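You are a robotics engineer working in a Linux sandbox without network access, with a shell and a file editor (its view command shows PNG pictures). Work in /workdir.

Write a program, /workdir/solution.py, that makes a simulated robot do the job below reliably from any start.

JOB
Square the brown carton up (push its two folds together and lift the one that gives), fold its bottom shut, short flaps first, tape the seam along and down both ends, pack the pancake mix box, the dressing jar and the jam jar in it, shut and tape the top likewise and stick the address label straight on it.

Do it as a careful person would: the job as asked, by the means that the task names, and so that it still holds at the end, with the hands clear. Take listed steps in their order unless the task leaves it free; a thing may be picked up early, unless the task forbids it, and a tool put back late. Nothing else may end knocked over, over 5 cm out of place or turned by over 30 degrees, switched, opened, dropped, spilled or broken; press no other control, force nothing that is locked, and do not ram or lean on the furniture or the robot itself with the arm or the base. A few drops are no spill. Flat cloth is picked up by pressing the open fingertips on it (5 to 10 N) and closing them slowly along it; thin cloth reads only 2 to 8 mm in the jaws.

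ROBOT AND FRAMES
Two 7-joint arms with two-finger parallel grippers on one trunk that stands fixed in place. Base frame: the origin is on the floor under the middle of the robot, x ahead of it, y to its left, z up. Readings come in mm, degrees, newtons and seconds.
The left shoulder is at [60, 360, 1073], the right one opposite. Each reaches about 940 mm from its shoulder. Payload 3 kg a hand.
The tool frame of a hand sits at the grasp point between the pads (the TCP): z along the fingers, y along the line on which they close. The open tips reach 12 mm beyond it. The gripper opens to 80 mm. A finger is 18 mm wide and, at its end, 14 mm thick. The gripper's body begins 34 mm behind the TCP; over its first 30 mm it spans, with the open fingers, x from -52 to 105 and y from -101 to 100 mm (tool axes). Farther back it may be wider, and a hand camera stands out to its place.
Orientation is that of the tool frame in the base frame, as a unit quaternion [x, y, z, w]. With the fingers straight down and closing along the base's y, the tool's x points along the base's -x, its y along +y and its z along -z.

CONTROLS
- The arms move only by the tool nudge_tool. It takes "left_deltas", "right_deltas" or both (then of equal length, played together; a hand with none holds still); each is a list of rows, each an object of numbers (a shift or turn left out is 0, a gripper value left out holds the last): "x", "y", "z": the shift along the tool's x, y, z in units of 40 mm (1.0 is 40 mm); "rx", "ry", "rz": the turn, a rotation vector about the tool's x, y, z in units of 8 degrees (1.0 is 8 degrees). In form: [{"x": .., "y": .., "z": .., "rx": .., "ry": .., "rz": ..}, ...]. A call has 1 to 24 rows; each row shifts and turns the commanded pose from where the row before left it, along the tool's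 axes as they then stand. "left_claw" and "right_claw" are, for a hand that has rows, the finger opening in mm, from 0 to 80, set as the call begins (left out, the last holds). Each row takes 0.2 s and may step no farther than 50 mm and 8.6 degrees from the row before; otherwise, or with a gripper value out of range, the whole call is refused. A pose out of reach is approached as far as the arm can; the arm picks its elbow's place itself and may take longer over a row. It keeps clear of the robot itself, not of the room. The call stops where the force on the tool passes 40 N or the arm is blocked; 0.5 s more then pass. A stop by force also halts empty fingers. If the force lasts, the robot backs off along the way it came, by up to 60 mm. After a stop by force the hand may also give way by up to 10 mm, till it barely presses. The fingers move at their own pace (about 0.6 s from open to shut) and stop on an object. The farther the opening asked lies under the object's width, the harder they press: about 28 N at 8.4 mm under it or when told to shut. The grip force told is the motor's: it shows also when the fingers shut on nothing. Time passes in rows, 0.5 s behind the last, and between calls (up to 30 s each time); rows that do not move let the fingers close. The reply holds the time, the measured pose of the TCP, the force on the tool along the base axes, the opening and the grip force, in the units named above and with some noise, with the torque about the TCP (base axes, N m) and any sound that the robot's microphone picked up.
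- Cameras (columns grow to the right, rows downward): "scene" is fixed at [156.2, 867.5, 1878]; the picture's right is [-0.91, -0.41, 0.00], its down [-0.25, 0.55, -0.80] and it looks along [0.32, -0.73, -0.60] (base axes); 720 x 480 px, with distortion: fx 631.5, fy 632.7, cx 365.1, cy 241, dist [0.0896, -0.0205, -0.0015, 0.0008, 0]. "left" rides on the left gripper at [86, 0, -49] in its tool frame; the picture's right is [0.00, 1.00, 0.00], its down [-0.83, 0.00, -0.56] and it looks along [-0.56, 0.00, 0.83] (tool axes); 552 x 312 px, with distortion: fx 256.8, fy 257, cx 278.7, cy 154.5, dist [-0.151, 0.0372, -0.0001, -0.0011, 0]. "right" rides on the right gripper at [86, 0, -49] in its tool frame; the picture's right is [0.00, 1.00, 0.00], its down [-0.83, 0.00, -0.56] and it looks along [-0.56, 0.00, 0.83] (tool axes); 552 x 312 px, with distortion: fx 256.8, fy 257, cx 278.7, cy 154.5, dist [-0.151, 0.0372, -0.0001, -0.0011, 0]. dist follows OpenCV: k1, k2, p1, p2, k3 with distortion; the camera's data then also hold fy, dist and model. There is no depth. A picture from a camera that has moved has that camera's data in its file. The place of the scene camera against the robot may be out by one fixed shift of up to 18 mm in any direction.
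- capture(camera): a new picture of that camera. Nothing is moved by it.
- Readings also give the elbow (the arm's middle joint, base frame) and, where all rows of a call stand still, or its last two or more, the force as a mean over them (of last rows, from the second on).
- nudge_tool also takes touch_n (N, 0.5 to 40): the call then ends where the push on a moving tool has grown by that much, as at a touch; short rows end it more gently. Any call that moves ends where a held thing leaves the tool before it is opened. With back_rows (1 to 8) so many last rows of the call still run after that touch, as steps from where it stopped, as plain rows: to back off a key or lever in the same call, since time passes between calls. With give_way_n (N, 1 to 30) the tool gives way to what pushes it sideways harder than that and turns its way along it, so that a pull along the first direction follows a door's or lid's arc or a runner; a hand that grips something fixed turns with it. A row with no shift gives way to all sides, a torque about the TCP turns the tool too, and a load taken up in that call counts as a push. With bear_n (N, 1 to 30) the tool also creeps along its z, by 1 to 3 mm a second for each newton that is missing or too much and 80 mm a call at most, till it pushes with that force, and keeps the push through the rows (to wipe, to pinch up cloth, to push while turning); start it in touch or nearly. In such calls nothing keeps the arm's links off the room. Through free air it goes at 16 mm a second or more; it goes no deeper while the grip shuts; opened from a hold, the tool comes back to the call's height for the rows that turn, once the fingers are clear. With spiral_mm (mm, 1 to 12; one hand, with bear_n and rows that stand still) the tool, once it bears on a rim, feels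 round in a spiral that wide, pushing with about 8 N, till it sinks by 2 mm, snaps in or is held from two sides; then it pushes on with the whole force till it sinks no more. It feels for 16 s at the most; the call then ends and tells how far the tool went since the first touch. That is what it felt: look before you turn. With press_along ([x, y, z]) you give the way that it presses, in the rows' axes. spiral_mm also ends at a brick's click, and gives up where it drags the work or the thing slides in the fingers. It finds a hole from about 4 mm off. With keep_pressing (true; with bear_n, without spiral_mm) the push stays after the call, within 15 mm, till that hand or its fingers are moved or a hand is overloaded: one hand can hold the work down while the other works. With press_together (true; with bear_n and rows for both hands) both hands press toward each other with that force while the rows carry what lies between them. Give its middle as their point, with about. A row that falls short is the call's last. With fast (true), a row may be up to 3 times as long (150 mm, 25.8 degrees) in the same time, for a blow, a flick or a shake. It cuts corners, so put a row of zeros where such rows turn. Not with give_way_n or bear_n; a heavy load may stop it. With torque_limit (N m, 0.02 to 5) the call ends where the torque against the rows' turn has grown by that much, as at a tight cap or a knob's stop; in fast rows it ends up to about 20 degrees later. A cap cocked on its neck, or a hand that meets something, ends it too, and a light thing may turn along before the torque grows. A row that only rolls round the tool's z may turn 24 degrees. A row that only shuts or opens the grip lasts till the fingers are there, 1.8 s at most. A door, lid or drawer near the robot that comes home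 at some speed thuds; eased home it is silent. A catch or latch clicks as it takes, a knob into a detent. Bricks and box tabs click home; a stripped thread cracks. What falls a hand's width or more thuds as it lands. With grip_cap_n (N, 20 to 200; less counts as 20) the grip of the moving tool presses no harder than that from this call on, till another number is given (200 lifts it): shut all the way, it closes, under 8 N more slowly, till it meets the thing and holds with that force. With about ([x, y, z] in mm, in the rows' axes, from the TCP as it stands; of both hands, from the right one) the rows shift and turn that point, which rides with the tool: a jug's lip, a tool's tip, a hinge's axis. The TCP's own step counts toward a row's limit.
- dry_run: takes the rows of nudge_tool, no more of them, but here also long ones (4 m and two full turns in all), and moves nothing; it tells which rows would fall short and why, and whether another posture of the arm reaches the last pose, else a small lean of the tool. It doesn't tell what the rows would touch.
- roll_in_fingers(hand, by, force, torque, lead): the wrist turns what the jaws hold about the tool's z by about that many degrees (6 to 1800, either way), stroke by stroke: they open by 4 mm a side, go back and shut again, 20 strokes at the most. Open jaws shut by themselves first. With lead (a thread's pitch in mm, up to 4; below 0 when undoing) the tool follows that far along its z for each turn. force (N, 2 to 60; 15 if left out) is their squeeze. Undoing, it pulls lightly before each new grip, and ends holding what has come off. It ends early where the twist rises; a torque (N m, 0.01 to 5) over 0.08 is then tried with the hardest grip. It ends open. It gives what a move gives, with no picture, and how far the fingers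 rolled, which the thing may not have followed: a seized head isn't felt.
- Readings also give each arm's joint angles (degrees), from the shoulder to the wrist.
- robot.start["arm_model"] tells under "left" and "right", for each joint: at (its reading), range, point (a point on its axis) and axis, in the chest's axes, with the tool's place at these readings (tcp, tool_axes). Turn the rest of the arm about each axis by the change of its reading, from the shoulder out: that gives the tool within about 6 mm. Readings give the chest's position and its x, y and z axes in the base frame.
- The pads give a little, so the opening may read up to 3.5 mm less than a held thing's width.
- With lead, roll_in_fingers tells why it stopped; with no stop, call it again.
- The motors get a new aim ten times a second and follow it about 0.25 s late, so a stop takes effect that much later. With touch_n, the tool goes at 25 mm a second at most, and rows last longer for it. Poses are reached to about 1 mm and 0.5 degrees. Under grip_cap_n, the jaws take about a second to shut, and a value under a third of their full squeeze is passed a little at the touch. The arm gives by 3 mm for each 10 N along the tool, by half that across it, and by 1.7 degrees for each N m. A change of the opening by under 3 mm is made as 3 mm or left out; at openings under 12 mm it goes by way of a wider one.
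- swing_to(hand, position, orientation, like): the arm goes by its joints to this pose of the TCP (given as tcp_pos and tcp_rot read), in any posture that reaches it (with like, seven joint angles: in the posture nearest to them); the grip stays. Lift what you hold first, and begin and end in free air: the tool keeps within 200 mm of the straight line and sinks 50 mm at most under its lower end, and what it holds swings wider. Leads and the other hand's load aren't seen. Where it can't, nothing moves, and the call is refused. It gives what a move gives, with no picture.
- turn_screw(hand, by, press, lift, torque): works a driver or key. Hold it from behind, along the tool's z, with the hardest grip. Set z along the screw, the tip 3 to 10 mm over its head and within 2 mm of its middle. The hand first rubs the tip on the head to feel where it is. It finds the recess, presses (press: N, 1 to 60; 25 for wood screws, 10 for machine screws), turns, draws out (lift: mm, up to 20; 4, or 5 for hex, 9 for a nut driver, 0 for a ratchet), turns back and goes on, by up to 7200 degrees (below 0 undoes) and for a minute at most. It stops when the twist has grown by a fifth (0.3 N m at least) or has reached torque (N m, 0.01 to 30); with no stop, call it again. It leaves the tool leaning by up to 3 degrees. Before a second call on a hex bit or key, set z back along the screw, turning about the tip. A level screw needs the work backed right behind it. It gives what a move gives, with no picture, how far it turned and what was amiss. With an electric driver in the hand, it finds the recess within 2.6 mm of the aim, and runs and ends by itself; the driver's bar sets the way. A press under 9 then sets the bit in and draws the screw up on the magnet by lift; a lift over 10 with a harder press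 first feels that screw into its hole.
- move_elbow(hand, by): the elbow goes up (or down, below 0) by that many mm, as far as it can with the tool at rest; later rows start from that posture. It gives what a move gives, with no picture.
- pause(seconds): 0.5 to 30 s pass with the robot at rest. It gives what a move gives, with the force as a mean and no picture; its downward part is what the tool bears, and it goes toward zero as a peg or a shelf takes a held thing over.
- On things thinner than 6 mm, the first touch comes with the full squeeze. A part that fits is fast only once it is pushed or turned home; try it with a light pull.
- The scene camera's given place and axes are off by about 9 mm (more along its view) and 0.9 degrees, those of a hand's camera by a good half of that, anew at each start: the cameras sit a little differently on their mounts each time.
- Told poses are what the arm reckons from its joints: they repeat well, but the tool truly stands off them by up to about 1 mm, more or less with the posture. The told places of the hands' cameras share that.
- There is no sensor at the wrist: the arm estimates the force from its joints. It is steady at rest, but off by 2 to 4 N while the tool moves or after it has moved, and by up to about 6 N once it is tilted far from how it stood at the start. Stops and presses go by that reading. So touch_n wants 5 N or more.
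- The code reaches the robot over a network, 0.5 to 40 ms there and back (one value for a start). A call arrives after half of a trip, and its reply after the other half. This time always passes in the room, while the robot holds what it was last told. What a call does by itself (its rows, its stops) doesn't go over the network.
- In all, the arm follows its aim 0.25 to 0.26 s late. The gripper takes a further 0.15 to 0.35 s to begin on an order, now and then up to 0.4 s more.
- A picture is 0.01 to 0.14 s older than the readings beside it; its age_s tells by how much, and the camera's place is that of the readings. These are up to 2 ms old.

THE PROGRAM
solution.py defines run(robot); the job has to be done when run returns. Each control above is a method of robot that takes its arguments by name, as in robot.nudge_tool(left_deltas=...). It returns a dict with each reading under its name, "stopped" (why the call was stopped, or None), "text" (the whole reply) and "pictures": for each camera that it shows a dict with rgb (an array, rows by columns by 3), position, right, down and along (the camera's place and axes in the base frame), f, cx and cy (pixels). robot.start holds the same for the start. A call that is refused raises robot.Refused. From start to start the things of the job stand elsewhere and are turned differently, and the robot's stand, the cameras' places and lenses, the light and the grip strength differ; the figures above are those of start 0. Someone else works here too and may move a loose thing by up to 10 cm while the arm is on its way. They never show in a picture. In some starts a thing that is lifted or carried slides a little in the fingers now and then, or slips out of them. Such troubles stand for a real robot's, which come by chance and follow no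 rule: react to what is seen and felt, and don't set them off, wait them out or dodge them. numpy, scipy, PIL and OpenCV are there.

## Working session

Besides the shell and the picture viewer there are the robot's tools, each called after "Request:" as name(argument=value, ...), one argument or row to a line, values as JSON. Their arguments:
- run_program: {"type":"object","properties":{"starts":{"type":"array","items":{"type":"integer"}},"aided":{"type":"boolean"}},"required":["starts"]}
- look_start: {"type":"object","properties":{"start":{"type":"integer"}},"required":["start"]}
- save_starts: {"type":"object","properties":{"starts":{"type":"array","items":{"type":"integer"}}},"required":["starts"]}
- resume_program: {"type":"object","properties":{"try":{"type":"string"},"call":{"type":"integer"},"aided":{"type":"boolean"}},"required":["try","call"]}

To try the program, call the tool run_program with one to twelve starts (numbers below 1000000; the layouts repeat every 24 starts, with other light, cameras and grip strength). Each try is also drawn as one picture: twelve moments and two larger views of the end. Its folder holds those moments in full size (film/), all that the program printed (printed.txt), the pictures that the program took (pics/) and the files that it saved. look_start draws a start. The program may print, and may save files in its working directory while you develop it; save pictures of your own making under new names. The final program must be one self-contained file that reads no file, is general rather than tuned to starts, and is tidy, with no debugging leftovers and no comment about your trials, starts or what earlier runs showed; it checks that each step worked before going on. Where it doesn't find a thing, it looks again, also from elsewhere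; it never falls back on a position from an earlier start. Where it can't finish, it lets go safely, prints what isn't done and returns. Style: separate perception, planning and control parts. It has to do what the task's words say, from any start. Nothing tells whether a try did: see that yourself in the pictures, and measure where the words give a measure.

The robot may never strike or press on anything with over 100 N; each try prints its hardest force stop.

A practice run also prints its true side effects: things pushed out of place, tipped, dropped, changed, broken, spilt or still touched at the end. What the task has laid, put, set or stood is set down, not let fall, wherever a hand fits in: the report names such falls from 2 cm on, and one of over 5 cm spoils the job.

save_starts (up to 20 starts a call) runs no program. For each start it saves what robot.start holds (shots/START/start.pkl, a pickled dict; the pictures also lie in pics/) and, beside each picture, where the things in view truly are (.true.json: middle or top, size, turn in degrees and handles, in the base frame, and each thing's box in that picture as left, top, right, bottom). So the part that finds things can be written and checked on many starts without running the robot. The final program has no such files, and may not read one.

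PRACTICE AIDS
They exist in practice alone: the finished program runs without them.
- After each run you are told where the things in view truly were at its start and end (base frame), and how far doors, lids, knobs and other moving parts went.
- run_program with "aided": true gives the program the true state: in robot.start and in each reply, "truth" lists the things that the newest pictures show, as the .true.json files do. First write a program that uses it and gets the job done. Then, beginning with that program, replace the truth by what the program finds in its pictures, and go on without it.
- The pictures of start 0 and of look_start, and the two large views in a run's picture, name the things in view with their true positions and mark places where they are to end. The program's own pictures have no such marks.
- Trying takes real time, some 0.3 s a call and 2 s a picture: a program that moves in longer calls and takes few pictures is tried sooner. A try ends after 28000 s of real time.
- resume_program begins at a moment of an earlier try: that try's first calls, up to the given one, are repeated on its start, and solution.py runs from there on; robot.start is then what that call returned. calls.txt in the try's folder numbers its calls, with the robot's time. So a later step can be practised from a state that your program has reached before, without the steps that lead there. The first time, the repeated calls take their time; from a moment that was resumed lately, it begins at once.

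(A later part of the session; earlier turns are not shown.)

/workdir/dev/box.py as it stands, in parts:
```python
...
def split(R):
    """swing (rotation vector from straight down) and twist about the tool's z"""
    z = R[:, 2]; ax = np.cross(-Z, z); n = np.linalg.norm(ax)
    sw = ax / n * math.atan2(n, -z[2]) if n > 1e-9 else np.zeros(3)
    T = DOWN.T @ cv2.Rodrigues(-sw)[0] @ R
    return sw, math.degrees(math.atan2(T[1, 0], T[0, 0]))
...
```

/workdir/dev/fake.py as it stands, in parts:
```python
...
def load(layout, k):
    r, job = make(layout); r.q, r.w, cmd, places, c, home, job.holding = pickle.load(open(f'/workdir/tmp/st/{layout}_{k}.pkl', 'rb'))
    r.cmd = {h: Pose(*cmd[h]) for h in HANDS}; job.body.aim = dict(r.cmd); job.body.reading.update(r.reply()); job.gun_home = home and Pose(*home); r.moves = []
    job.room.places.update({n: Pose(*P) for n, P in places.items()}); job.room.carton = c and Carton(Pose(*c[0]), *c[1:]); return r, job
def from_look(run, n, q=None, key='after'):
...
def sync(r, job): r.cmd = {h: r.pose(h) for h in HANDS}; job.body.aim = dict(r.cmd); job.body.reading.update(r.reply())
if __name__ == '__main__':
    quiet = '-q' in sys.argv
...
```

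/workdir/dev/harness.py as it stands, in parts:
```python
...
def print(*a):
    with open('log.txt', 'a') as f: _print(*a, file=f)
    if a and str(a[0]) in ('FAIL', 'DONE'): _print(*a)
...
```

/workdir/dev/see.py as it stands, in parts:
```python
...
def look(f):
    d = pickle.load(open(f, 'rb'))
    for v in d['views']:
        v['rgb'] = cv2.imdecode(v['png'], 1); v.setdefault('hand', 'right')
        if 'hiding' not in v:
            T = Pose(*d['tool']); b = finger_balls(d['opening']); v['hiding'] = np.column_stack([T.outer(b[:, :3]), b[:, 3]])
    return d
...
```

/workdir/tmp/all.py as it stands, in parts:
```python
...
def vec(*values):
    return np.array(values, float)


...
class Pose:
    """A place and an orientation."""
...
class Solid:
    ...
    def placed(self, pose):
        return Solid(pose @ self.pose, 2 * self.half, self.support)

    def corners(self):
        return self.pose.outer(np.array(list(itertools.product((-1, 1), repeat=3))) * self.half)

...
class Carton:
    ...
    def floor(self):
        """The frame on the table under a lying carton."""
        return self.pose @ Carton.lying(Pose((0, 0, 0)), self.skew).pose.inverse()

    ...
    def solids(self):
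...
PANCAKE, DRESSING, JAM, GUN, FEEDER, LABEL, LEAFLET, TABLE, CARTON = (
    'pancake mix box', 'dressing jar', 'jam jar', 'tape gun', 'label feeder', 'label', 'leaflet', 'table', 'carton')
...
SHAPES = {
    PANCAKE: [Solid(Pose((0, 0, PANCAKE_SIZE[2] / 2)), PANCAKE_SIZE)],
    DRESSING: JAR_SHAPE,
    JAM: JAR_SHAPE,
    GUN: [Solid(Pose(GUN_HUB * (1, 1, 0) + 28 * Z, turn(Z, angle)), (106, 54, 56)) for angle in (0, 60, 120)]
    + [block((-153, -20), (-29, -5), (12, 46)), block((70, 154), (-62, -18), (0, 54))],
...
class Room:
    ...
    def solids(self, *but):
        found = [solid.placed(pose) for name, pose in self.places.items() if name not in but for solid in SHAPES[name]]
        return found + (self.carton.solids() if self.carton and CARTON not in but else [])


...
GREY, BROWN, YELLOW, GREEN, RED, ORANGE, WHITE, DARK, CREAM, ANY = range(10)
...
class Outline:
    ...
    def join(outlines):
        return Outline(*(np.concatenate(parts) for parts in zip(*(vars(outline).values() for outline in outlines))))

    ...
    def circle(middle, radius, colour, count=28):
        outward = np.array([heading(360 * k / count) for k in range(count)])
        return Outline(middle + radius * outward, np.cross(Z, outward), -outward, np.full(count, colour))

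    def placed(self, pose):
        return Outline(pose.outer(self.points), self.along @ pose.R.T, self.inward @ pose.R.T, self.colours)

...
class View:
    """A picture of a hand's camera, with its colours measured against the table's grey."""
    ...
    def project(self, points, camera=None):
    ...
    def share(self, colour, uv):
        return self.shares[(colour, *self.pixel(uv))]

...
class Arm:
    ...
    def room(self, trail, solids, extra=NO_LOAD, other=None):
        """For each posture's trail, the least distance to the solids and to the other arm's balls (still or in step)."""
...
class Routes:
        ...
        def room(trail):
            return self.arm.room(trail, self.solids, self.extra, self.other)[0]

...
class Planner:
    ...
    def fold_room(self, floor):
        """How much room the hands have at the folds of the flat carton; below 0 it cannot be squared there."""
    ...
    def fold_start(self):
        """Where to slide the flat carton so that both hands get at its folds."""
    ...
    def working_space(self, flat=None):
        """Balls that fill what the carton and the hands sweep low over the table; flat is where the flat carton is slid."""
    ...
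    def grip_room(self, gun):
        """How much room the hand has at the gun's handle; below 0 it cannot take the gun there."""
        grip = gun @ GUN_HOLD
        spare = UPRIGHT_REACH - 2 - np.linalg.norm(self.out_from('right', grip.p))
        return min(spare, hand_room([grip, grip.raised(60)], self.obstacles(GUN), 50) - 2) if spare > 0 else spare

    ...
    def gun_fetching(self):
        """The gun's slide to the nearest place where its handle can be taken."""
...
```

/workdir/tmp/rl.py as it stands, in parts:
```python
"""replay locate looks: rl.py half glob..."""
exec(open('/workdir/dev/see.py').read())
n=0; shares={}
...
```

View /workdir/tmp/m.png

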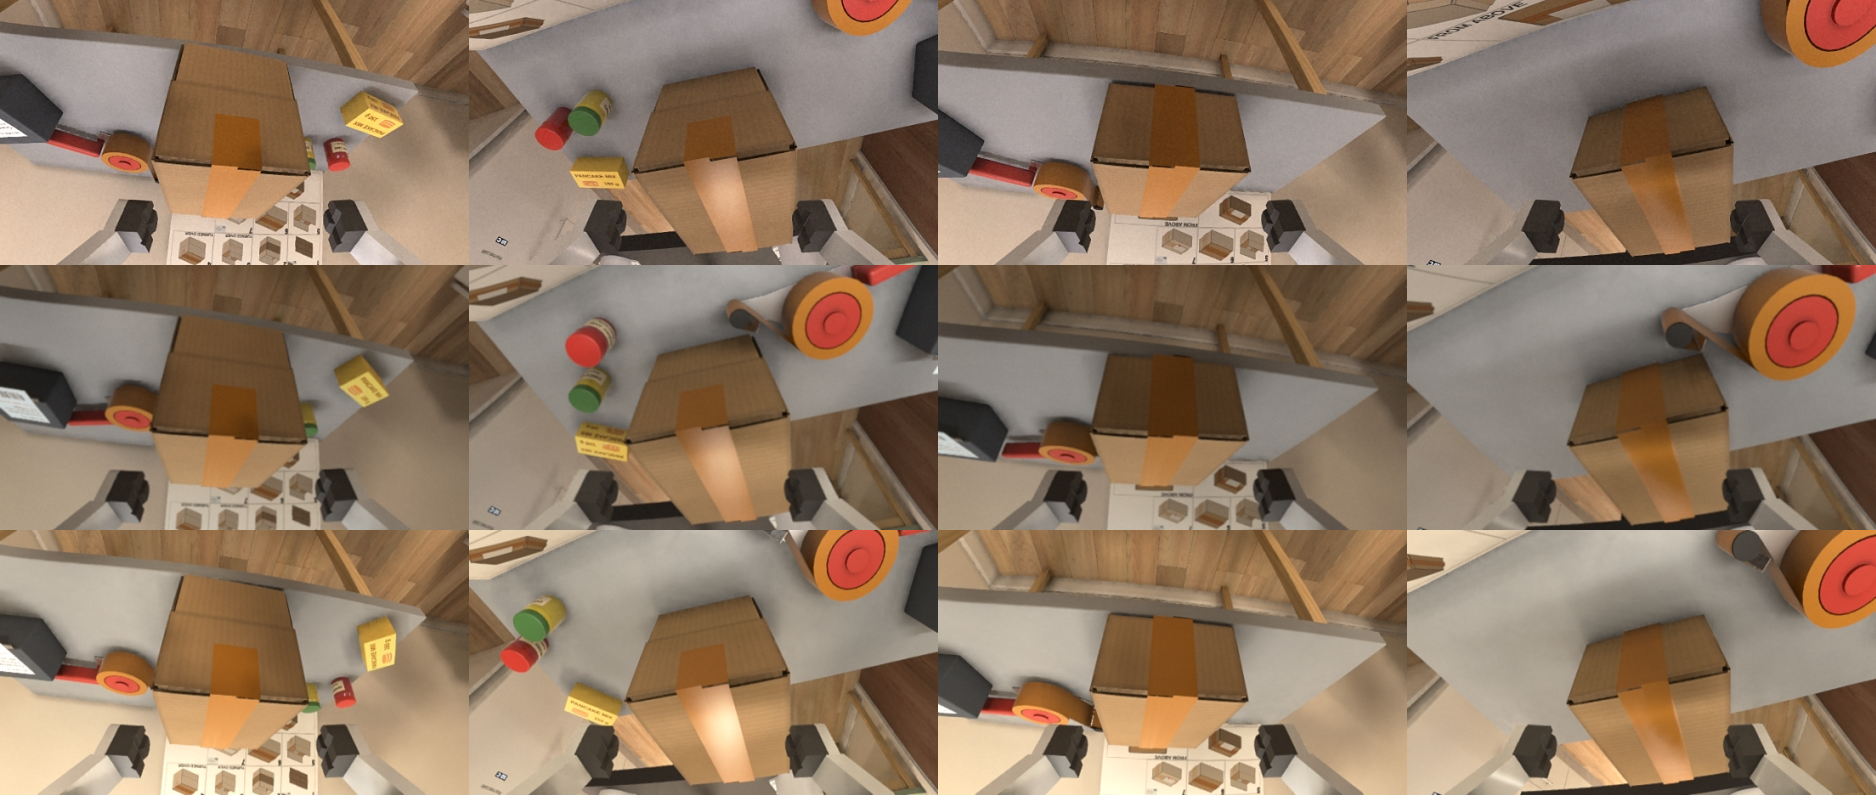

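```bash
cd /workdir; cat > tmp/hw.py <<'E'
import glob,pickle,cv2,numpy as np,re,sys
def widths(rgb,f):
    r,g,b=cv2.split(cv2.blur(rgb[:,130:-130].astype(np.float32),(3,3)))
    m=r>1.7*np.maximum(g,b)
    w=np.array([np.ptp(np.flatnonzero(row))+1 if row.any() else 0 for row in m],float)
    return [f*21/max(1,np.mean(np.sort(w[a:a+40])[8:-8])) for a in (10,90,170,265)]
for d in sorted(glob.glob('runs/082_start*'))+['runs/078_start1','runs/078_start3','runs/078_start15']:
    row=''
    for l in open(d+'/log.txt'):
        m=re.match(r'\s*(\d+) t\d+ (far|top|near) \[.*?\] \[(.*?)\] ([\d.]+) .*array\(\[(.*?)\]\), (\d+)',l)
        if m:
            v=pickle.load(open(d+'/look%03d.pkl'%int(m.group(1)),'rb'))['views'][0]
            row+=' | z%4.1f %s '%(float(m.group(5).split(',')[2]),m.group(6))+' '.join('%.1f'%x for x in widths(cv2.imdecode(v['png'],1),v['f']))
            if m.group(2)=='near': print(d[5:].replace('start',''),row); row=''
E
python3 tmp/hw.py
```

```text
082_0  | z 1.5 90 33.3 38.9 47.8 76.4 | z 1.6 90 38.5 42.6 49.0 74.9 | z 1.4 90 34.2 39.8 54.1 55.8
082_0  | z-1.3 90 31.4 36.7 45.3 64.7 | z-0.7 90 35.8 37.0 45.0 62.5 | z-1.0 90 30.6 35.7 50.4 67.1
082_1  | z-2.4 90 32.7 37.9 46.5 61.1 | z-2.0 90 33.1 40.3 46.2 56.2 | z-2.5 90 33.5 38.8 52.0 61.0
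082_1  | z 3.3 90 36.2 42.2 52.1 79.7 | z 3.1 90 41.2 43.2 52.6 76.2 | z 3.5 90 35.6 41.6 60.8 84.2
082_12  | z 1.3 90 28.6 33.1 40.3 63.2 | z 1.7 90 32.9 36.3 40.8 58.9 | z 1.4 90 28.7 33.1 38.5 67.2
082_14  | z 2.0 90 32.6 37.9 46.8 70.4 | z 2.2 90 37.1 41.3 47.4 67.6 | z 2.2 90 32.6 37.8 51.6 64.8
082_14  | z 1.2 90 32.4 37.6 46.3 69.5 | z 1.3 90 36.7 39.6 46.7 55.7 | z 1.5 90 31.8 37.0 54.3 70.1
082_17  | z 0.4 90 31.2 36.4 44.6 64.4 | z-0.3 90 36.2 39.6 45.2 62.4 | z-0.6 90 32.5 37.5 52.8 64.3
082_17  | z 0.6 90 31.5 36.7 45.3 63.8 | z 0.5 90 36.0 37.4 45.7 57.0 | z 0.6 90 31.2 36.3 53.0 64.4
082_2  | z 2.0 91 40.9 47.7 50.9 88.8 | z 1.8 90 47.3 53.0 59.5 77.7 | z 2.5 90 41.4 48.2 48.0 90.8
082_2  | z 6.6 99 26.4 32.6 43.6 69.3 | z 1.2 91 42.6 44.3 54.8 65.5 | z 2.0 89 37.2 43.7 65.7 82.6
082_3  | z 1.6 90 33.5 38.9 47.5 67.8 | z 0.5 90 32.9 38.7 47.0 64.0 | z 0.5 90 34.2 39.4 54.8 66.8
082_3  | z 0.7 90 32.6 37.9 46.7 63.5 | z 1.0 90 37.6 38.3 46.8 63.0 | z 0.6 90 32.6 37.8 54.3 63.9
082_8  | z 6.4 93 37.6 44.5 56.2 93.3 | z 5.1 90 47.5 51.9 60.3 88.2 | z 5.0 89 39.7 46.7 68.6 104.5
082_8  | z 2.3 91 38.8 45.3 55.8 86.9 | z 1.1 90 42.9 51.0 57.5 82.0 | z 0.5 90 40.6 47.0 65.0 87.6
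082_8  | z 1.5 90 40.0 46.4 56.6 86.5 | z 1.3 90 39.9 51.7 57.7 81.6 | z 1.5 90 41.2 47.5 64.5 85.5
082_9  | z 2.4 90 37.1 43.1 52.9 80.8 | z 2.4 90 42.6 46.2 53.8 76.4 | z 2.4 90 37.4 43.5 61.8 82.6
082_9  | z 0.6 90 36.1 41.9 51.4 77.0 | z 1.3 90 39.3 41.7 51.7 59.5 | z 1.9 90 35.0 40.8 59.4 73.8
078_1  | z 4.6 90 37.8 44.0 54.5 81.0 | z 4.6 90 43.1 45.8 54.9 78.1 | z 5.1 90 37.8 44.1 61.3 89.8
078_1  | z-0.4 90 33.0 38.6 47.3 72.5 | z 0.6 90 33.4 41.9 48.1 70.7 | z-0.0 90 34.2 39.8 52.7 61.8
078_1  | z 1.0 90 33.9 39.5 48.8 74.6 | z 0.7 90 38.5 40.9 49.4 73.4 | z 1.1 90 33.4 39.0 56.3 62.6
078_3  | z 9.8 90 41.6 48.4 59.0 87.9 | z10.0 91 47.9 52.4 60.3 87.7 | z 9.4 90 41.6 48.3 68.2 106.1
078_15  | z 3.4 90 33.4 38.6 47.4 73.1 | z 3.3 90 38.2 42.9 48.2 73.7 | z 2.6 90 33.8 39.1 52.0 75.6
078_15  | z-0.3 91 28.8 33.5 41.2 64.6 | z-1.2 90 33.1 35.9 41.7 59.3 | z-0.6 90 28.2 32.5 43.6 62.6
```

```bash
cd /workdir; sed -n 1,62p dev/see.py | cut -c1-220; cat src/10_geometry.py | sed -n 1,202p | grep -E "^def |^class |    def " 
```

```text
"""offline perception tests on saved looks"""
import sys, glob, pickle, time
exec(compile(''.join(open(f).read() for f in sorted(glob.glob('/workdir/src/*.py'))), '/workdir/tmp/all.py', 'exec'))
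open('/workdir/tmp/all.py', 'w').write(''.join(open(f).read() for f in sorted(glob.glob('/workdir/src/*.py'))))
np.set_printoptions(precision=1, suppress=True, linewidth=200)
def look(f):
    d = pickle.load(open(f, 'rb'))
    for v in d['views']:
        v['rgb'] = cv2.imdecode(v['png'], 1); v.setdefault('hand', 'right')
        if 'hiding' not in v:
            T = Pose(*d['tool']); b = finger_balls(d['opening']); v['hiding'] = np.column_stack([T.outer(b[:, :3]), b[:, 3]])
    return d
def state(s):
    r = Room(); r.places.update({n: Pose(*P) for n, P in s['places'].items()}); c = s['carton']
    r.carton = c and Carton(Pose(*c['pose']), c['upper'], c['lower'], c['skew'], c.get('taped', False))
    if c and not s.get('centred') and not r.carton.stands(): r.carton = Carton.lying(r.carton.changed(skew=90).floor(), c['skew'])
    return r
class Spy(Eyes):
    log = []; ims = []
    def report(s, name, thing, views, shown, agreeing):
        s.log.append('%s %d/%d' % (name[:4], agreeing.sum(), np.sum(shown))); s.last = name, thing, views, shown, agreeing
    def draw(s, Z=2, only=None):
        name, thing, views, shown, agreeing = s.last; out = []
        o = thing if isinstance(thing, Outline) else s.outline(name, thing)
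        for k, v in enumerate(views):
            im = cv2.resize(np.clip(v.rgb * 135 * (0.6 + 0.4 * v.clear[..., None]), 0, 255).astype(np.uint8)[:, :, ::-1], None, fx=Z, fy=Z, interpolation=cv2.INTER_CUBIC)
            for p, a in zip(v.project(o.points[shown[k]]), agreeing[k][shown[k]]):
                cv2.circle(im, tuple(np.round(((p + .5) * Z - .5) * 16).astype(int)), 16, (0, 255, 0) if a else (255, 0, 0), -1, cv2.LINE_AA, 4)
            out.append(im)
        return out
def mont(ims, cols, f='/workdir/tmp/m.png'):
    ims = ims + [ims[0] * 0] * (-len(ims) % cols); cv2.imwrite(f, np.vstack([np.hstack(ims[i:i + cols]) for i in range(0, len(ims), cols)]))
def err(a, b, name=''):
    if isinstance(a, Carton):
        e = a.pose.p[:2] - b.pose.p[:2]; y = math.degrees(to_rotvec(a.pose.R @ b.pose.R.T)[2])
        return '(%.1f %.1f %.1f)' % (*e, y) + (' flaps %s skew %.1f' % (np.array(a.upper) - b.upper, a.skew) if a.skew > 10 else '')
    return '(%.1f %.1f %.1f)' % (*(a.p - b.p)[:2], 0 if 'jar' in name else wrap(a.yaw - b.yaw, 180 if name == PANCAKE else 360))
def true_state(d):
    r = state(d['after']); T = d['truth']
    for n in (*GOODS, GUN, FEEDER, LEAFLET):
        t = T.get({GUN: 'red tape gun'}.get(n, n))
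        if t: r.places[n] = Pose.upright((*t['centre'][:2], 740), t['yaw'] + 90 * (n in (FEEDER, LEAFLET)))
    r.places[TABLE] = Pose((792, -331, 740)); return r
def calibrated(run, verbose=True):
    d = next(d for d in map(look, sorted(glob.glob(run + '/look*.pkl'))[:3]) if d['kind'] == 'calibrate'); true = true_state(d); e = Spy(Room()); e.log = []
    t = time.time(); ok = e.survey(d['views'][:3]); t1 = time.time()
    show = lambda: print('  ', *['%s%s' % (n[:4], err(P, true.places[n], n)) for n, P in e.room.places.items()], e.room.carton and err(e.room.carton, true.carton))
    if verbose: print(run[-11:], ok, *e.log); show()
    if ok: e.calibrate(d['views'])
    if verbose: show(); m = e.mounts['right']; print('   mount', m.p, np.round(np.degrees(to_rotvec(m.R)), 2).tolist(), e.log[-1], 'cpu %.1f %.1f' % (t1 - t, time.time() - t1))
    return e
def replay(e,files,ims=None,kinds=('locate','inspect')):
    for f in files:
        d=look(f)
        if d['kind'] not in kinds: continue
        e.room=state(d['prior']); tr=state(d['after']); t=time.time(); e.log=[]
        for r in (e.room,tr): r.places[TABLE]=Pose((792,-331,740))
        if d['kind']=='locate':
            ok=e.locate(d['name'],d['views'][0]); out=err(e.room.places[d['name']],tr.places[d['name']],d['name'])
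        else: ok=e.inspect(d['views']); out=err(e.room.carton,tr.carton)
        print(f[14:17],f[-7:-4],d['views'][0]['hand'][0],'' if ok else 'MISS',*e.log,out,'%.1fs'%(time.time()-t))
        if ims is not None and d['kind']=='inspect': ims+=e.draw(1.5)
class Trouble(Exception):
def vec(*values):
def unit(v):
def level(v):
def sin(degrees):
def cos(degrees):
def wrap(degrees, period=360):
def ramp(x, xs, ys):
def span(first, last, step):
def heading(degrees):
def bearing(v):
def from_rotvec(radians):
def to_rotvec(R):
def turn(axis, degrees):
def axes(z, x):
def leaning(camera_side, degrees):
class Pose:
    def __init__(self, p, R=np.eye(3)):
    def upright(p, yaw):
    def touching(point, R, tip):
    def __matmul__(self, other):
    def inverse(self):
    def at(self, x, y, z):
    def outer(self, points):
    def inner(self, points):
    def moved(self, shift):
    def raised(self, by):
    def at_height(self, z):
    def backed(self, by):
    def angle_to(self, other):
    def distance_to(self, other):
    def toward(self, other, share):
def between(first, last, count=8):
def subdivide(paths, step, swivel):
class Solid:
    def __init__(self, pose, size, support=False):
    def placed(self, pose):
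    def corners(self):
    def distance(self, points):
    def surface(self, spacing=25):
def block(x, y, z, support=False):
def clearance(points, solids, radii=0):
```

```bash
cd /workdir; cat > tmp/hw.py <<'E'
exec(open('/workdir/dev/see.py').read())
import re
def handle_edges(view):
    """depths of the handle under the camera at both ends of its visible part"""
    slope = np.linalg.norm(cv2.Sobel(view.rgb, cv2.CV_32F, 1, 0, ksize=1), axis=2)
    clear = np.tanh(slope / 0.3)
    shares = np.linspace(0, 1, 40)[:, None]
    sights = vec(0, -0.56, 1) + shares * vec(0, 1.08, 0)
    ends = []
    for side in (-1, 1):
        choices = np.array(list(itertools.product(np.arange(0.16, 0.5, 0.002), np.arange(0.08, 0.24, 0.002))))
        x = side * (choices[:, :1] * (1 - shares.T) + choices[:, 1:] * shares.T)
        uv = view.project(sights + x[..., None] * X, Pose((0, 0, 0)))
        score = (cv2.remap(clear, uv.astype(np.float32), None, cv2.INTER_LINEAR) * (0.3 + view.share(RED, uv - (4 * side, 0)))).mean(axis=1)
        ends.append(choices[score.argmax()])
    depth = 21 / (ends[0] + ends[1])
    P = sights[[0, -1]] * depth[:, None]
    x, z = 86 - 0.83 * P[:, 1] - 0.56 * P[:, 2], -49 - 0.56 * P[:, 1] + 0.83 * P[:, 2]
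    k = (z[1] - z[0]) / (x[1] - x[0])
    return z[0] - k * x[0], z[0] + k * (-183 - x[0]), ends
def sunk_pic(d, clock):
    pass
if __name__ == '__main__':
  for d in sorted(glob.glob('runs/082_start*'))+['runs/078_start1','runs/078_start3','runs/078_start15']:
    row=''
    for l in open(d+'/log.txt'):
        m=re.match(r'\s*(\d+) t\d+ (far|top|near) \[.*?\] \[(.*?)\] ([\d.]+) .*array\(\[(.*?)\]\), (\d+)',l)
        if m:
            v=look(d+'/look%03d.pkl'%int(m.group(1)))['views'][0]; v['hiding']=np.zeros((0,4))
            view=View(v,Pose((0,0,0)),np.zeros((1,3))); view.rgb=cv2.GaussianBlur(v['rgb'].astype(np.float32),(0,0),0.7)/130
            a,b,e=handle_edges(view)
            row+=' | z%4.1f %s: %5.1f %5.1f'%(float(m.group(5).split(',')[2]),m.group(6),a+14,b+14)
            if m.group(2)=='near': print('%-8s'%d[5:].replace('start',''),row); row=''
E
python3 tmp/hw.py
```

```text
082_0     | z 1.5 90:   0.7   2.1 | z 1.6 90:   1.3   4.0 | z 1.4 90:   0.7  -0.0
082_0     | z-1.3 90:  -1.4  -0.1 | z-0.7 90:  -1.1   1.8 | z-1.0 90:  -1.0   3.3
082_1     | z-2.4 90:  -0.7  -0.8 | z-2.0 90:  -0.9   1.0 | z-2.5 90:  -0.8  -2.9
082_1     | z 3.3 90:   3.5   4.2 | z 3.1 90:   3.9   5.6 | z 3.5 90:   4.0   7.6
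082_12    | z 1.3 90:  -5.7  -6.6 | z 1.7 90:  -5.7  -6.9 | z 1.4 90:  -6.2  -9.0
082_14    | z 2.0 90:   0.5  -0.6 | z 2.2 90:  -0.4  -9.3 | z 2.2 90:  -1.0 -15.3
082_14    | z 1.2 90:   0.7   1.8 | z 1.3 90:   0.4   2.9 | z 1.5 90:  -1.1 -15.8
082_17    | z 0.4 90:  -2.0  -1.5 | z-0.3 90:  -2.3  -2.7 | z-0.6 90:  -2.2  -5.4
082_17    | z 0.6 90:  -1.6  -1.0 | z 0.5 90:  -1.3   0.5 | z 0.6 90:  -1.8  -1.2
082_2     | z 2.0 91:   7.5   5.9 | z 1.8 90:   7.5   6.6 | z 2.5 90:   8.1   7.0
082_2     | z 6.6 99:   5.8  35.3 | z 1.2 91:   5.7  11.0 | z 2.0 89:   6.6  12.4
082_3     | z 1.6 90:  -0.4  -1.6 | z 0.5 90:  -1.9  -9.3 | z 0.5 90:  -0.5  -3.9
082_3     | z 0.7 90:  -1.3  -2.6 | z 1.0 90:  -1.2  -1.9 | z 0.6 90:  -1.0  -2.0
082_8     | z 6.4 93:   9.2  19.8 | z 5.1 90:   9.6  13.1 | z 5.0 89:   9.3  15.2
082_8     | z 2.3 91:   6.4   7.5 | z 1.1 90:   5.6   4.2 | z 0.5 90:   6.1   2.9
082_8     | z 1.5 90:   6.5   5.2 | z 1.3 90:   5.9   4.1 | z 1.5 90:   6.8   3.5
082_9     | z 2.4 90:   4.0   3.7 | z 2.4 90:   4.4   5.9 | z 2.4 90:   3.9   2.3
082_9     | z 0.6 90:   2.0  -0.2 | z 1.3 90:   2.5   2.6 | z 1.9 90:   2.9   5.0
078_1     | z 4.6 90:   5.2   5.8 | z 4.6 90:   5.8   8.2 | z 5.1 90:   5.1   5.4
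078_1     | z-0.4 90:   0.9   3.4 | z 0.6 90:   0.6   3.2 | z-0.0 90:   0.4  -1.0
078_1     | z 1.0 90:   1.5   3.3 | z 0.7 90:   1.8   5.2 | z 1.1 90:   1.6   4.6
078_3     | z 9.8 90:   8.1   5.4 | z10.0 91:   8.5   9.3 | z 9.4 90:   8.1   5.8
078_15    | z 3.4 90:  -1.3  -4.5 | z 3.3 90:  -3.6 -23.1 | z 2.6 90:  -1.1  -4.6
078_15    | z-0.3 91:  -4.9  -4.9 | z-1.2 90:  -4.9  -4.9 | z-0.6 90:  -3.8  -9.0
```

```bash
cd /workdir; cat dev/fake.py | cut -c1-260; grep -E "calib|all " runs/082_start5/log.txt runs/082_start16/log.txt runs/082_start12/log.txt | cut -c1-330; tail -12 runs/082_start16/log.txt | cut -c1-200; sed -n '/== 6/,$p' runs/082_start12/log.txt | cut -c1-170 | head -24; grep -v cart runs/082_start5/log.txt | tail -16 | cut -c1-170
```

```text
"""kinematic stand-in: python3 dev/fake.py layout [steps]"""
import sys, glob, pickle, json, time, traceback
exec(compile(''.join(open(f).read() for f in sorted(glob.glob('/workdir/src/*.py'))), '/workdir/tmp/all.py', 'exec'))
open('/workdir/tmp/all.py', 'w').write(''.join(open(f).read() for f in sorted(glob.glob('/workdir/src/*.py'))))
np.set_printoptions(precision=0, suppress=True, linewidth=200)
class Fake:
    class Refused(Exception): pass
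    def __init__(s, layout):
        s.start = d = pickle.load(open(f'/workdir/shots/{layout}/start.pkl', 'rb'))
        chest = Pose(d['chest position'], np.array(d['chest axes'], float).T)
        s.arms = {h: Arm(d['arm_model'][h], chest) for h in HANDS}
        s.q = {h: np.array([d[h + '_joint angles']], float) for h in HANDS}; s.w = {h: 80. for h in HANDS}
        s.cmd = {h: s.pose(h) for h in HANDS}; s.t = 0; s.calls = 0; s.reset(); s.start.update(s.reply())
    def reset(s): s.margin = {h: (99, 0) for h in HANDS}; s.gap = 999; s.room = {h: (999, '') for h in HANDS}; s.swings = 0
    def pose(s, h): p, R, *_ = s.arms[h].chain(s.q[h]); return Pose(p[0], R[0])
    def reply(s):
        r = dict(stopped=None, text='heard: snap rip rip rip rip', clock=s.t); s.calls += 1
        for h in HANDS:
            P = s.pose(h); v = to_rotvec(P.R); a = np.linalg.norm(v) + 1e-12
            r.update({h + '_tcp_pos': P.p, h + '_tcp_rot': [*(v / a * math.sin(a / 2)), math.cos(a / 2)], h + '_contact_force': [0, 0, 0], h + '_width': s.w[h], h + '_joint angles': s.q[h][0]})
        return r
    def watch(s):
        B = {h: s.arms[h].balls(s.q[h], s.job.mover.loads[h]) for h in HANDS}
        (a, ra), (b, rb) = B['left'], B['right']
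        D = np.linalg.norm(a[0][:, None] - b[0][None], axis=2) - ra[:, None] - rb[None]
        if D.min() < s.gap: s.gap = D.min(); s.where = [f.lineno for f in traceback.extract_stack() if f.filename.endswith('all.py')][:2], [int(i) for i in np.unravel_index(D.argmin(), D.shape)]
        for h in HANDS:
            m = np.minimum(s.q[h] - s.arms[h].limits[:, 0], s.arms[h].limits[:, 1] - s.q[h])[0]; s.margin[h] = min(s.margin[h], (round(m.min()), int(m.argmin()) + 1))
            n = 6 + len(HAND_BALLS)
            for name, P in s.job.room.places.items():
                s.room[h] = min(s.room[h], (round(float(clearance(B[h][0][0][:n], [x.placed(P) for x in SHAPES[name]], B[h][1][:n]))), name[:5]))
    def nudge_tool(s, **k):
        hs = [h for h in HANDS if h + '_deltas' in k]
        for h in hs: s.w[h] = k.get(h + '_claw', s.w[h]); s.w[h] += 9 * (s.w[h] == KNOB_WIDTH - 9)
        for i in range(len(k[hs[0] + '_deltas'])):
            for h in hs:
                r = k[h + '_deltas'][i]; g = lambda n: r.get(n, 0)
                s.cmd[h] = s.cmd[h] @ Pose(vec(g('x'), g('y'), g('z')) * 40, from_rotvec(np.radians(vec(g('rx'), g('ry'), g('rz')) * 8)))
                for _ in range(3): s.q[h] = np.clip(s.arms[h].nearer(s.q[h], s.cmd[h])[0], s.arms[h].limits[:, 0] - [0, 0, 0, 6, 0, 0, 0], s.arms[h].limits[:, 1])
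            s.t += 0.2
            if i % 2 == 0 or i == len(k[hs[0] + '_deltas']) - 1: s.watch()
        s.t += 0.6; return s.reply()
    def swing_to(s, hand, position, orientation, like):
        *ax, w = orientation; n = np.linalg.norm(ax) + 1e-12
        s.cmd[hand] = Pose(position, from_rotvec(np.array(ax) / n * 2 * math.atan2(n, w))); s.q[hand] = np.array([like]); s.t += 4; s.swings += 1; return s.reply()
    def dry_run(s, **k): return dict(text='')
    def pause(s, seconds): s.t += seconds; return s.reply()
    def capture(s, camera): return dict(s.reply(), pictures={camera: {}})
def truth(layout):
    T = {}
    for f in glob.glob(f'/workdir/shots/{layout}/pics/*true.json') + glob.glob(f'/workdir/runs/005_start{layout}/truth.json') + glob.glob(f'/workdir/dev/truth{layout}.json'):
        d = json.load(open(f))
        for t in d if isinstance(d, list) else d['things']: T[t['name']] = t
    for f in sorted(glob.glob(f'/workdir/runs/0[78]*_start{layout}/look00[12].pkl')):
        for k, t in pickle.load(open(f, 'rb'))['truth'].items():
            if k == 'red tape gun': T.setdefault(k, t)
    return T
class FakeEyes:
    def __init__(s, room, layout): s.room, s.layout = room, layout
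    def survey(s, views):
        T = truth(s.layout); P = s.room.places
        P.update({TABLE: Pose((792, -331, 740)), LEAFLET: Pose((971, -120, 740)), GUN: Pose.upright((917, -606, 740), 90)})
        L = T['address label']; P[FEEDER] = Pose.upright(vec(*L['centre'][:2], 740) + heading(L['yaw'] + 90) * 26, L['yaw'] + 90)
        for n, k in [(GUN, 'red tape gun'), (LEAFLET, LEAFLET)] + [(g, g) for g in GOODS]:
            if k in T: P[n] = Pose.upright((*T[k]['centre'][:2], 740), 0 if 'jar' in n else T[k]['yaw'] + 90 * (n == LEAFLET))
        t = T['brown carton inside']; s.room.carton = Carton.lying(Pose.upright(vec(*t['top'][:2], 740) + heading(t['yaw'] + 90) * 45, t['yaw'] + 90), 2)
        return True
    def calibrate(s, views): s.n = len(views)
    def locate(s, name, view): return True
    def inspect(s, views, *a): return True
    def gun_sinking(s, p): return 0
    def seek_label(s, p): return s.room.carton.lid()
def expect(condition, complaint):
    if not condition and any(w in complaint for w in ('reach', 'no way')): raise Trouble(complaint)
def lab(*a): pass
snap = st = chk = lab
def note(k, t): k == 'trouble' and print('  trouble', t)
def why(job, hand, path, handled=(), extra=NO_LOAD, q=None):
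    arm = job.mover.arms[hand]; q = arm.postures(path[0]) if q is None else q
    if not len(q): print('   no posture at', path[0].p); return
    trail, margin = arm.follow(q, path)
    for i in np.argsort(-margin)[:3]:
        tr = trail[:, i]; m = np.minimum(tr - arm.limits[:, 0], arm.limits[:, 1] - tr); k, j = np.unravel_index(m.argmin(), m.shape)
        mid, rad = arm.balls(tr, extra); out = []
        things = {n: [x.placed(P) for x in SHAPES[n]] for n, P in job.room.places.items()}; things[CARTON] = job.room.carton.solids()
        for n, S in things.items():
            if n in handled: continue
            d = np.min([(x.distance(mid) - rad)[:, :len(rad) - len(extra) * x.support] for x in S if not x.support or len(S) == 1] or [np.full((1, 1), 999)], axis=0) if n != TABLE else (S[0].distance(mid) - rad)[:, :len(rad) - len(extra)]
            a, b = np.unravel_index(d.argmin(), d.shape)
            if d.min() < 15: out.append('%s %.0f step %d ball %d' % (n, d.min(), a, b))
        print('   q', q[i], 'arm %.0f' % arm.room(tr[:, None], [], extra, job.mover.other_arm(hand))[0], 'margin %.0f j%d at %d/%d' % (margin[i], j + 1, k, len(tr)), out)
_reach = Mover.reach
def reach(self, hand, path, handled=(), claw=None, step=45, beside=None, later=()):
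    try: return _reach(self, hand, path, handled, claw, step, beside, later)
    except Trouble:
        job = self.body.robot.job; ex = np.vstack([self.loads[hand], finger_balls(self.body.opening(hand))])
        if len(path) > 1 or '-v' in sys.argv:
            print('  no way', hand, self.body.aim[hand].p, '->', path[0].p, 'other gap', len(self.arms[hand].postures(path[0])) and self.arms[hand].room(self.arms[hand].postures(path[0])[None], [], ex, self.other_arm(hand)).max(initial=-999)); why(job, hand, l
            if '-v' in sys.argv:
                R = Routes(self.arms[hand], self.body.joints(hand), self.body.aim[hand], self.room.solids(), ex, self.other_arm(hand)); print('  from', R.q)
                for hgt in (1040,):
                    lifted, hover = (pose.at_height(max(hgt, pose.p[2])) for pose in (R.start, path[0]))
                    for cr in R.direct(lifted, hover): why(job, hand, [R.start] + cr + list(path), (), ex, R.q)
        raise
Mover.reach = reach
def make(layout):
    robot = Fake(layout); job = robot.job = Job(robot); job.eyes = FakeEyes(job.room, layout); job.planner.job = job; return robot, job
STEPS = 'survey square_up stand_up close return_gun turn_over open_out pack gather close return_gun label'.split()
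_carry = Job.carry
def carry(job, name, plan):
    _carry(job, name, plan); job.body.robot.moves.append(name[0] + ('' if job.room.places[name].p[2] < 742 else '*'))
Job.carry = carry
_drag = Planner.gun_dragging
def drag(s, way):
    t = time.time(); path, pinched = _drag(s, way); lean = math.degrees(math.acos(-path[2].z[2]))
    s.job.body.robot.moves.append('G%s%d/%d(%.0f,%.0f,l%.0f,%.0fs)' % ('' if pinched else 'F', len(path) - 3, len(way), way[0].distance_to(way[-1]), wrap(way[-1].yaw - way[0].yaw), lean, time.time() - t)); return path, pinched
Planner.gun_dragging = drag
_take = Job.take
def take(job, hand, name, grasp, width, claw):
    _take(job, hand, name, grasp, width, claw); job.body.robot.w[hand] = width
Job.take = take
def save(job, layout, k):
    r = job.body.robot; pk = lambda P: (P.p, P.R); c = job.room.carton
    pickle.dump((r.q, r.w, {h: pk(r.cmd[h]) for h in HANDS}, {n: pk(P) for n, P in job.room.places.items()}, c and (pk(c.pose), c.upper, c.lower, c.skew, c.taped), job.gun_home and pk(job.gun_home), job.holding), open(f'/workdir/tmp/st/{layout}_{k}.pkl', 'wb')
def load(layout, k):
    r, job = make(layout); r.q, r.w, cmd, places, c, home, job.holding = pickle.load(open(f'/workdir/tmp/st/{layout}_{k}.pkl', 'rb'))
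    r.cmd = {h: Pose(*cmd[h]) for h in HANDS}; job.body.aim = dict(r.cmd); job.body.reading.update(r.reply()); job.gun_home = home and Pose(*home); r.moves = []
    job.room.places.update({n: Pose(*P) for n, P in places.items()}); job.room.carton = c and Carton(Pose(*c[0]), *c[1:]); return r, job
def from_look(run, n, q=None, key='after'):
    d = pickle.load(open(glob.glob(f'/workdir/runs/{run}/look{n:03d}.pkl')[0], 'rb')); r, job = make(int(run.split('start')[1]) % 24); s = d[key]; c = s['carton']; r.moves = []
    job.room.places.update({n: Pose(*P) for n, P in s['places'].items()}); job.room.carton = Carton(Pose(*c['pose']), c['upper'], c['lower'], c['skew'])
    job.gun_home = d['home'] and Pose(*d['home']); job.holding = d['holding']
    if 'q' in d: r.q, r.w = dict(d['q']), dict(d['w'])
    else:
        for h, P in (('left', PARKS['left']), ('right', Pose(*d['tool']))):
            Q = r.arms[h].postures(P); r.q[h] = Q[[np.abs(Q[:, [2, 4]]).sum(axis=1).argmin()]]
    r.q.update({h: np.array([v], float) for h, v in (q or {}).items()}); sync(r, job); return r, job
def sync(r, job): r.cmd = {h: r.pose(h) for h in HANDS}; job.body.aim = dict(r.cmd); job.body.reading.update(r.reply())
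if __name__ == '__main__':
    quiet = '-q' in sys.argv
    for arg in [a for a in sys.argv[1:] if a[0] != '-']:
        layout, first, last = ([int(a) for a in arg.split(':')] + [0, 99])[:3] if ':' not in arg else ([int(a) for a in arg.split(':')] * 1 + [int(arg.split(':')[1])])[:3]
        robot, job = load(layout, first) if first else make(layout)
        for k, name in list(enumerate(STEPS))[first:last + 1]:
            save(job, layout, k); layout_ = layout
            robot.reset(); t = time.time(); robot.moves = getattr(robot, 'moves', [])
            try: getattr(job, name)()
            except Trouble as e:
                print('%d:%d' % (layout, k), name, 'TROUBLE', e, [(f.name, f.lineno) for f in traceback.extract_tb(e.__traceback__)[1:]]); break
            bad = min(m[0] for m in robot.margin.values()) < 10 or robot.gap < -2 or min(r[0] for r in robot.room.values()) < -1
            if bad or not quiet: print('%d:%d' % (layout, k), '%-9s t%4.0f n%3d cpu%3.0f swings %d gap %3.0f' % (name, robot.t, robot.calls, time.time() - t, robot.swings, robot.gap), *robot.margin.values(), *robot.room.values(), robot.where if robot.gap < 5 e
        print(layout, 'end', round(robot.t), robot.calls, *robot.moves)
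runs/082_start5/log.txt:== 0 survey 0 call 0
runs/082_start5/log.txt:    1 t39 7  all 2340/2941 mount [-2.7  3.2 -1.5] [-0.   0.1  0.2] tabl [ 793.3 -330.7] 0 leaf [ 948.1 -184.1] -4 labe [ 672.8 -573.3] -4 tape [ 950.9 -591.2] 88 panc [648.1 -35.9] -76 dres [801.6 -81. ] -0 jam  [775.4  85.7] 0
runs/082_start5/log.txt:== 1 square_up 39 call 15
runs/082_start5/log.txt:== 2 stand_up 175 call 78
runs/082_start5/log.txt:== 3 close 214 call 94
runs/082_start16/log.txt:== 0 survey 0 call 0
runs/082_start16/log.txt:    1 t41 6  all 2231/2638 mount [-1.1  0.3  7. ] [ 0.   0.3 -0. ] tabl [ 792.3 -330.9] 0 leaf [ 934.6 -152.5] -2 labe [ 673.9 -598. ] -27 tape [ 899.9 -584. ] 84 panc [801.3 -12.1] -78 dres [610.    4.6] -0 jam  [702.3 -24. ] 0
runs/082_start16/log.txt:== 1 square_up 41 call 14
runs/082_start12/log.txt:== 0 survey 0 call 0
runs/082_start12/log.txt:    1 t39 7  all 2368/2911 mount [-0.5 -6.5  6.4] [ 0.7 -0.3 -0.2] tabl [ 793.1 -329.2] 0 leaf [ 965.9 -106.2] 2 labe [ 714.3 -586.8] 2 tape [ 942.3 -516.7] 94 panc [613.2 -50.6] -0 dres [807.1 -32.5] 0 jam  [630.7  38.9] 0
runs/082_start12/log.txt:== 1 square_up 39 call 15
runs/082_start12/log.txt:== 2 stand_up 177 call 80
runs/082_start12/log.txt:== 3 close 214 call 94
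runs/082_start12/log.txt:== 4 return_gun 612 call 286
runs/082_start12/log.txt:== 5 turn_over 668 call 306
runs/082_start12/log.txt:== 6 open_out 761 call 335
runs/082_start12/log.txt:== 7 pack 811 call 349
runs/082_start12/log.txt:FAIL Traceback (most recent call last):
runs/082_start12/log.txt:Traceback (most recent call last):
    2 t48 r   dres 16/16 [610.1   4.5] 0 err(-0.9 -0.5 0.0)  
    3 t52 r   dres 18/18 [610.6   5.2] 0 err(-0.4 0.2 0.0)  
    4 t69 r   jam  17/17 [702.2 -24. ] 0 err(-0.8 0.0 0.0)  
    5 t73 r   jam  18/18 [702.9 -23.7] 0 err(-0.1 0.3 0.0)  
    6 t86 state [ -8. -38.  26. 147.  17.  70.   6.] [31. 54.  4. 62. -4. 64.  7.]
  TROUBLE the pancake mix box cannot be shifted [('square_up', 2093), ('make_room', 2057), ('clear', 2034), ('shift', 2025)]
    7 t95 state [ -8. -38.  26. 147.  17.  70.   6.] [ -1. -28. -20. 141. -10.  67. -14.]
  TROUBLE the pancake mix box cannot be shifted [('square_up', 2093), ('make_room', 2057), ('clear', 2034), ('shift', 2025)]
    8 t97 state [ -8. -38.  26. 147.  17.  70.   6.] [ -1. -28. -20. 141. -10.  67. -14.]
  TROUBLE the pancake mix box cannot be shifted [('square_up', 2093), ('make_room', 2057), ('clear', 2034), ('shift', 2025)]
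FAIL the pancake mix box cannot be shifted
 t99 L [ 400.   230.2 1100.3] F[-0.3  0.2  1.5] w79.9 R [ 430.1 -520.3 1100.1] F[0.5 1.8 0.4] w63.6
== 6 open_out 761 call 335
   31 t770   cart 214/295 [ 650.4 -214.7] 0.8 [1 1 0 0] 92.2 err[ 1.5  0.8 -0.2] true 0 0 1 0 skew 87.7  
   32 t811   cart 247/282 [ 651.4 -214. ] 0.7 [-75   0 -63  -2] 92.2 err[ 1.5  1.5 -0.2] true -69 0 -67 0 skew 87.7  
== 7 pack 811 call 349
   33 t820   cart 288/317 [ 651.2 -213.7] 0.8 [-73  -1 -66  -1] 92.2 err[ 1.3  1.8 -0.2] true -69 0 -67 0 skew 87.7  
   34 t834 r   panc 36/36 [708.3  84.9] 0 err(0.3 1.9 -0.2)  
   35 t841 r   panc 30/36 [707.7  85. ] 0 err(-0.3 2.0 -0.1)  
   36 t874 r   panc 26/36 [ 652.5 -215.8] 91 err(-0.5 0.2 0.1)  
   37 t876   cart 258/304 [ 652.1 -213.8] 0.4 [-73  -2 -64  -1] 92.2 err[ 1.6  1.7 -0.2] true -69 -1 -67 0 skew 87.7  
   38 t891 r   jam  17/17 [602.9  67.9] 0 err(-0.1 0.9 0.0)  
   39 t904 r   jam  18/18 [602.8  67.9] 0 err(-0.2 0.9 0.0)  
   40 t938 r   jam  16/16 [ 841.8 -307.3] 0 err(0.8 1.7 0.0)  
   41 t946 r   jam  18/18 [ 841.4 -307.7] 0 err(0.4 1.3 0.0)  
   42 t970 r   jam  17/17 [ 844.2 -351.2] 0 err(0.2 2.8 0.0)  
   43 t976 r   jam  18/18 [ 844.3 -351.3] 0 err(0.3 2.7 0.0)  
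   44 t996 r   jam  17/17 [ 843.2 -397.4] -1 err(0.2 2.6 0.0)  
   45 t1002 r   jam  18/18 [ 843.3 -397.3] -1 err(0.3 2.7 0.0)  
   46 t1021 r   dres 17/17 [806.1 -32.3] 0 err(0.1 1.7 0.0)  
   47 t1021 state [ 38. -35. -15. 147.  -9.  68.  29.] [ 15.  53.  18.  50. -14.  84.   5.]
  TROUBLE the right hand cannot reach there [('pack', 2044), ('carry', 2000), ('approach', 1906), ('<lambda>', 2044), ('packing', 1581), ('best', 1398)]
    SHORT ['right hand out of reach, approached as far as the arm can: row 8 (row 8: the arm is stretched; short by 10.0 mm and 0.0 degrees)'] [37.6, -35.2, -14.7, 146.9,
FAIL Traceback (most recent call last):
  File "solution.py", line 1854, in attempt
    return step()
    5 t74 r   dres 18/18 [802.1 -80.3] 0 err(1.1 0.7 0.0)  
== 2 stand_up 175 call 78
== 3 close 214 call 94
   10 t228 r   tape 86/86 [ 951.2 -591.9] 88 err(0.2 -0.9 -0.8)  
   11 t266 r   tape 89/101 [ 952.3 -592.4] 88 err(1.3 -1.4 -0.6)  
   12 t291 r   tape 86/86 [ 873.5 -563.1] 103 err(0.5 -0.1 -0.6)  
   13 t291 state [ 38. -36. -15. 147.  -9.  68.  29.] [ -8.  49. -19.  60.  19.  70. -58.]
  TROUBLE there is no room to take the tape gun [('closed', 2552), ('close', 2209), ('stage_gun', 2302), ('gun_fetching', 1607)]
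   14 t332 r   tape 86/86 [ 874.  -562.7] 103 err(1.0 0.3 -0.6)  
   15 t332 state [ 38. -36. -15. 147.  -9.  68.  29.] [ -8.  50. -19.  59.  19.  71. -57.]
  TROUBLE there is no room to take the tape gun [('closed', 2552), ('close', 2209), ('stage_gun', 2302), ('gun_fetching', 1607)]
   16 t372 r   tape 85/86 [ 873.8 -562.8] 103 err(0.8 0.2 -0.6)  
   17 t372 state [ 38. -36. -15. 147.  -9.  68.  29.] [ -8.  50. -20.  59.  19.  71. -57.]
  TROUBLE there is no room to take the tape gun [('closed', 2552), ('close', 2209), ('stage_gun', 2302), ('gun_fetching', 1607)]
FAIL there is no room to take the tape gun
 t410 L [ 399.5  230.5 1100.5] F[ 0.  -1.4 -1. ] w30.2 R [ 431.9 -518.2 1101.7] F[-1.   0.1 -0.8] w80.0
```

```bash
cd /workdir; cat > dev/top.py <<'E'
def top(room, extra=(), balls=None, lim=(480, 1120, -820, 200), s=0.62):
    W, H = int((lim[3] - lim[2]) * s), int((lim[1] - lim[0]) * s); im = np.full((H, W, 3), 255, np.uint8)
    px = lambda P: np.round(np.column_stack([(lim[3] - P[:, 1]) * s, (lim[1] - P[:, 0]) * s])).astype(np.int32)
    if balls is not None:
        for b in balls: cv2.circle(im, tuple(map(int, px(b[None])[0])), int(b[3] * s), (255, 235, 220), -1)
    def draw(solids, col):
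        for x in solids: cv2.polylines(im, [cv2.convexHull(px(x.corners()))], True, col, 1, cv2.LINE_AA)
    for n, P in room.places.items(): draw([x.placed(P) for x in SHAPES[n][:1 if n == TABLE else 9]], {GUN: (0, 0, 255), DRESSING: (0, 160, 0), JAM: (0, 0, 200), PANCAKE: (0, 180, 220)}.get(n, (0, 0, 0)))
    if room.carton: draw(room.carton.solids(), (40, 90, 150))
    for n, P in extra: draw([x.placed(P) for x in SHAPES[n]], (255, 100, 0))
    for y, col in ((-360, (200, 0, 200)), (360, (0, 200, 0))):
        for r in (790, 905): cv2.circle(im, tuple(map(int, px(np.array([[60, y]]))[0])), int(r * s), col, 1)
    return im
def show(ims, cols=3):
    ims = ims + [ims[0] * 0 + 255] * (-len(ims) % cols); cv2.imwrite('/workdir/tmp/m.png', np.vstack([np.hstack(ims[i:i + cols]) for i in range(0, len(ims), cols)]))
E
cat > tmp/a.py <<'E'
exec(open('/workdir/dev/fake.py').read().split("if __name__")[0]); exec(open('/workdir/dev/top.py').read())
ims=[]
r,job=from_look('082_start5',10); way=job.planner.gun_fetching(); ims.append(top(job.room,[(GUN,way[-1])])); print(way[-1].p,way[-1].yaw,job.planner.grip_room(way[-1]))
r,job=from_look('082_start5',12); ims.append(top(job.room))
r,job=from_look('082_start16',6); p=job.planner; floor=job.room.carton.floor(); goal=floor if p.fold_room(floor)>=4 else p.fold_start(); ims.append(top(job.room,balls=p.working_space(goal)))
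for n in (33,37,47):
    r,job=from_look('082_start12',n); ims.append(top(job.room))
show(ims)
E
OMP_NUM_THREADS=1 python3 tmp/a.py
```

```text
[ 793. -456.  740.] 128.16375686251732 6.781168333272944
```

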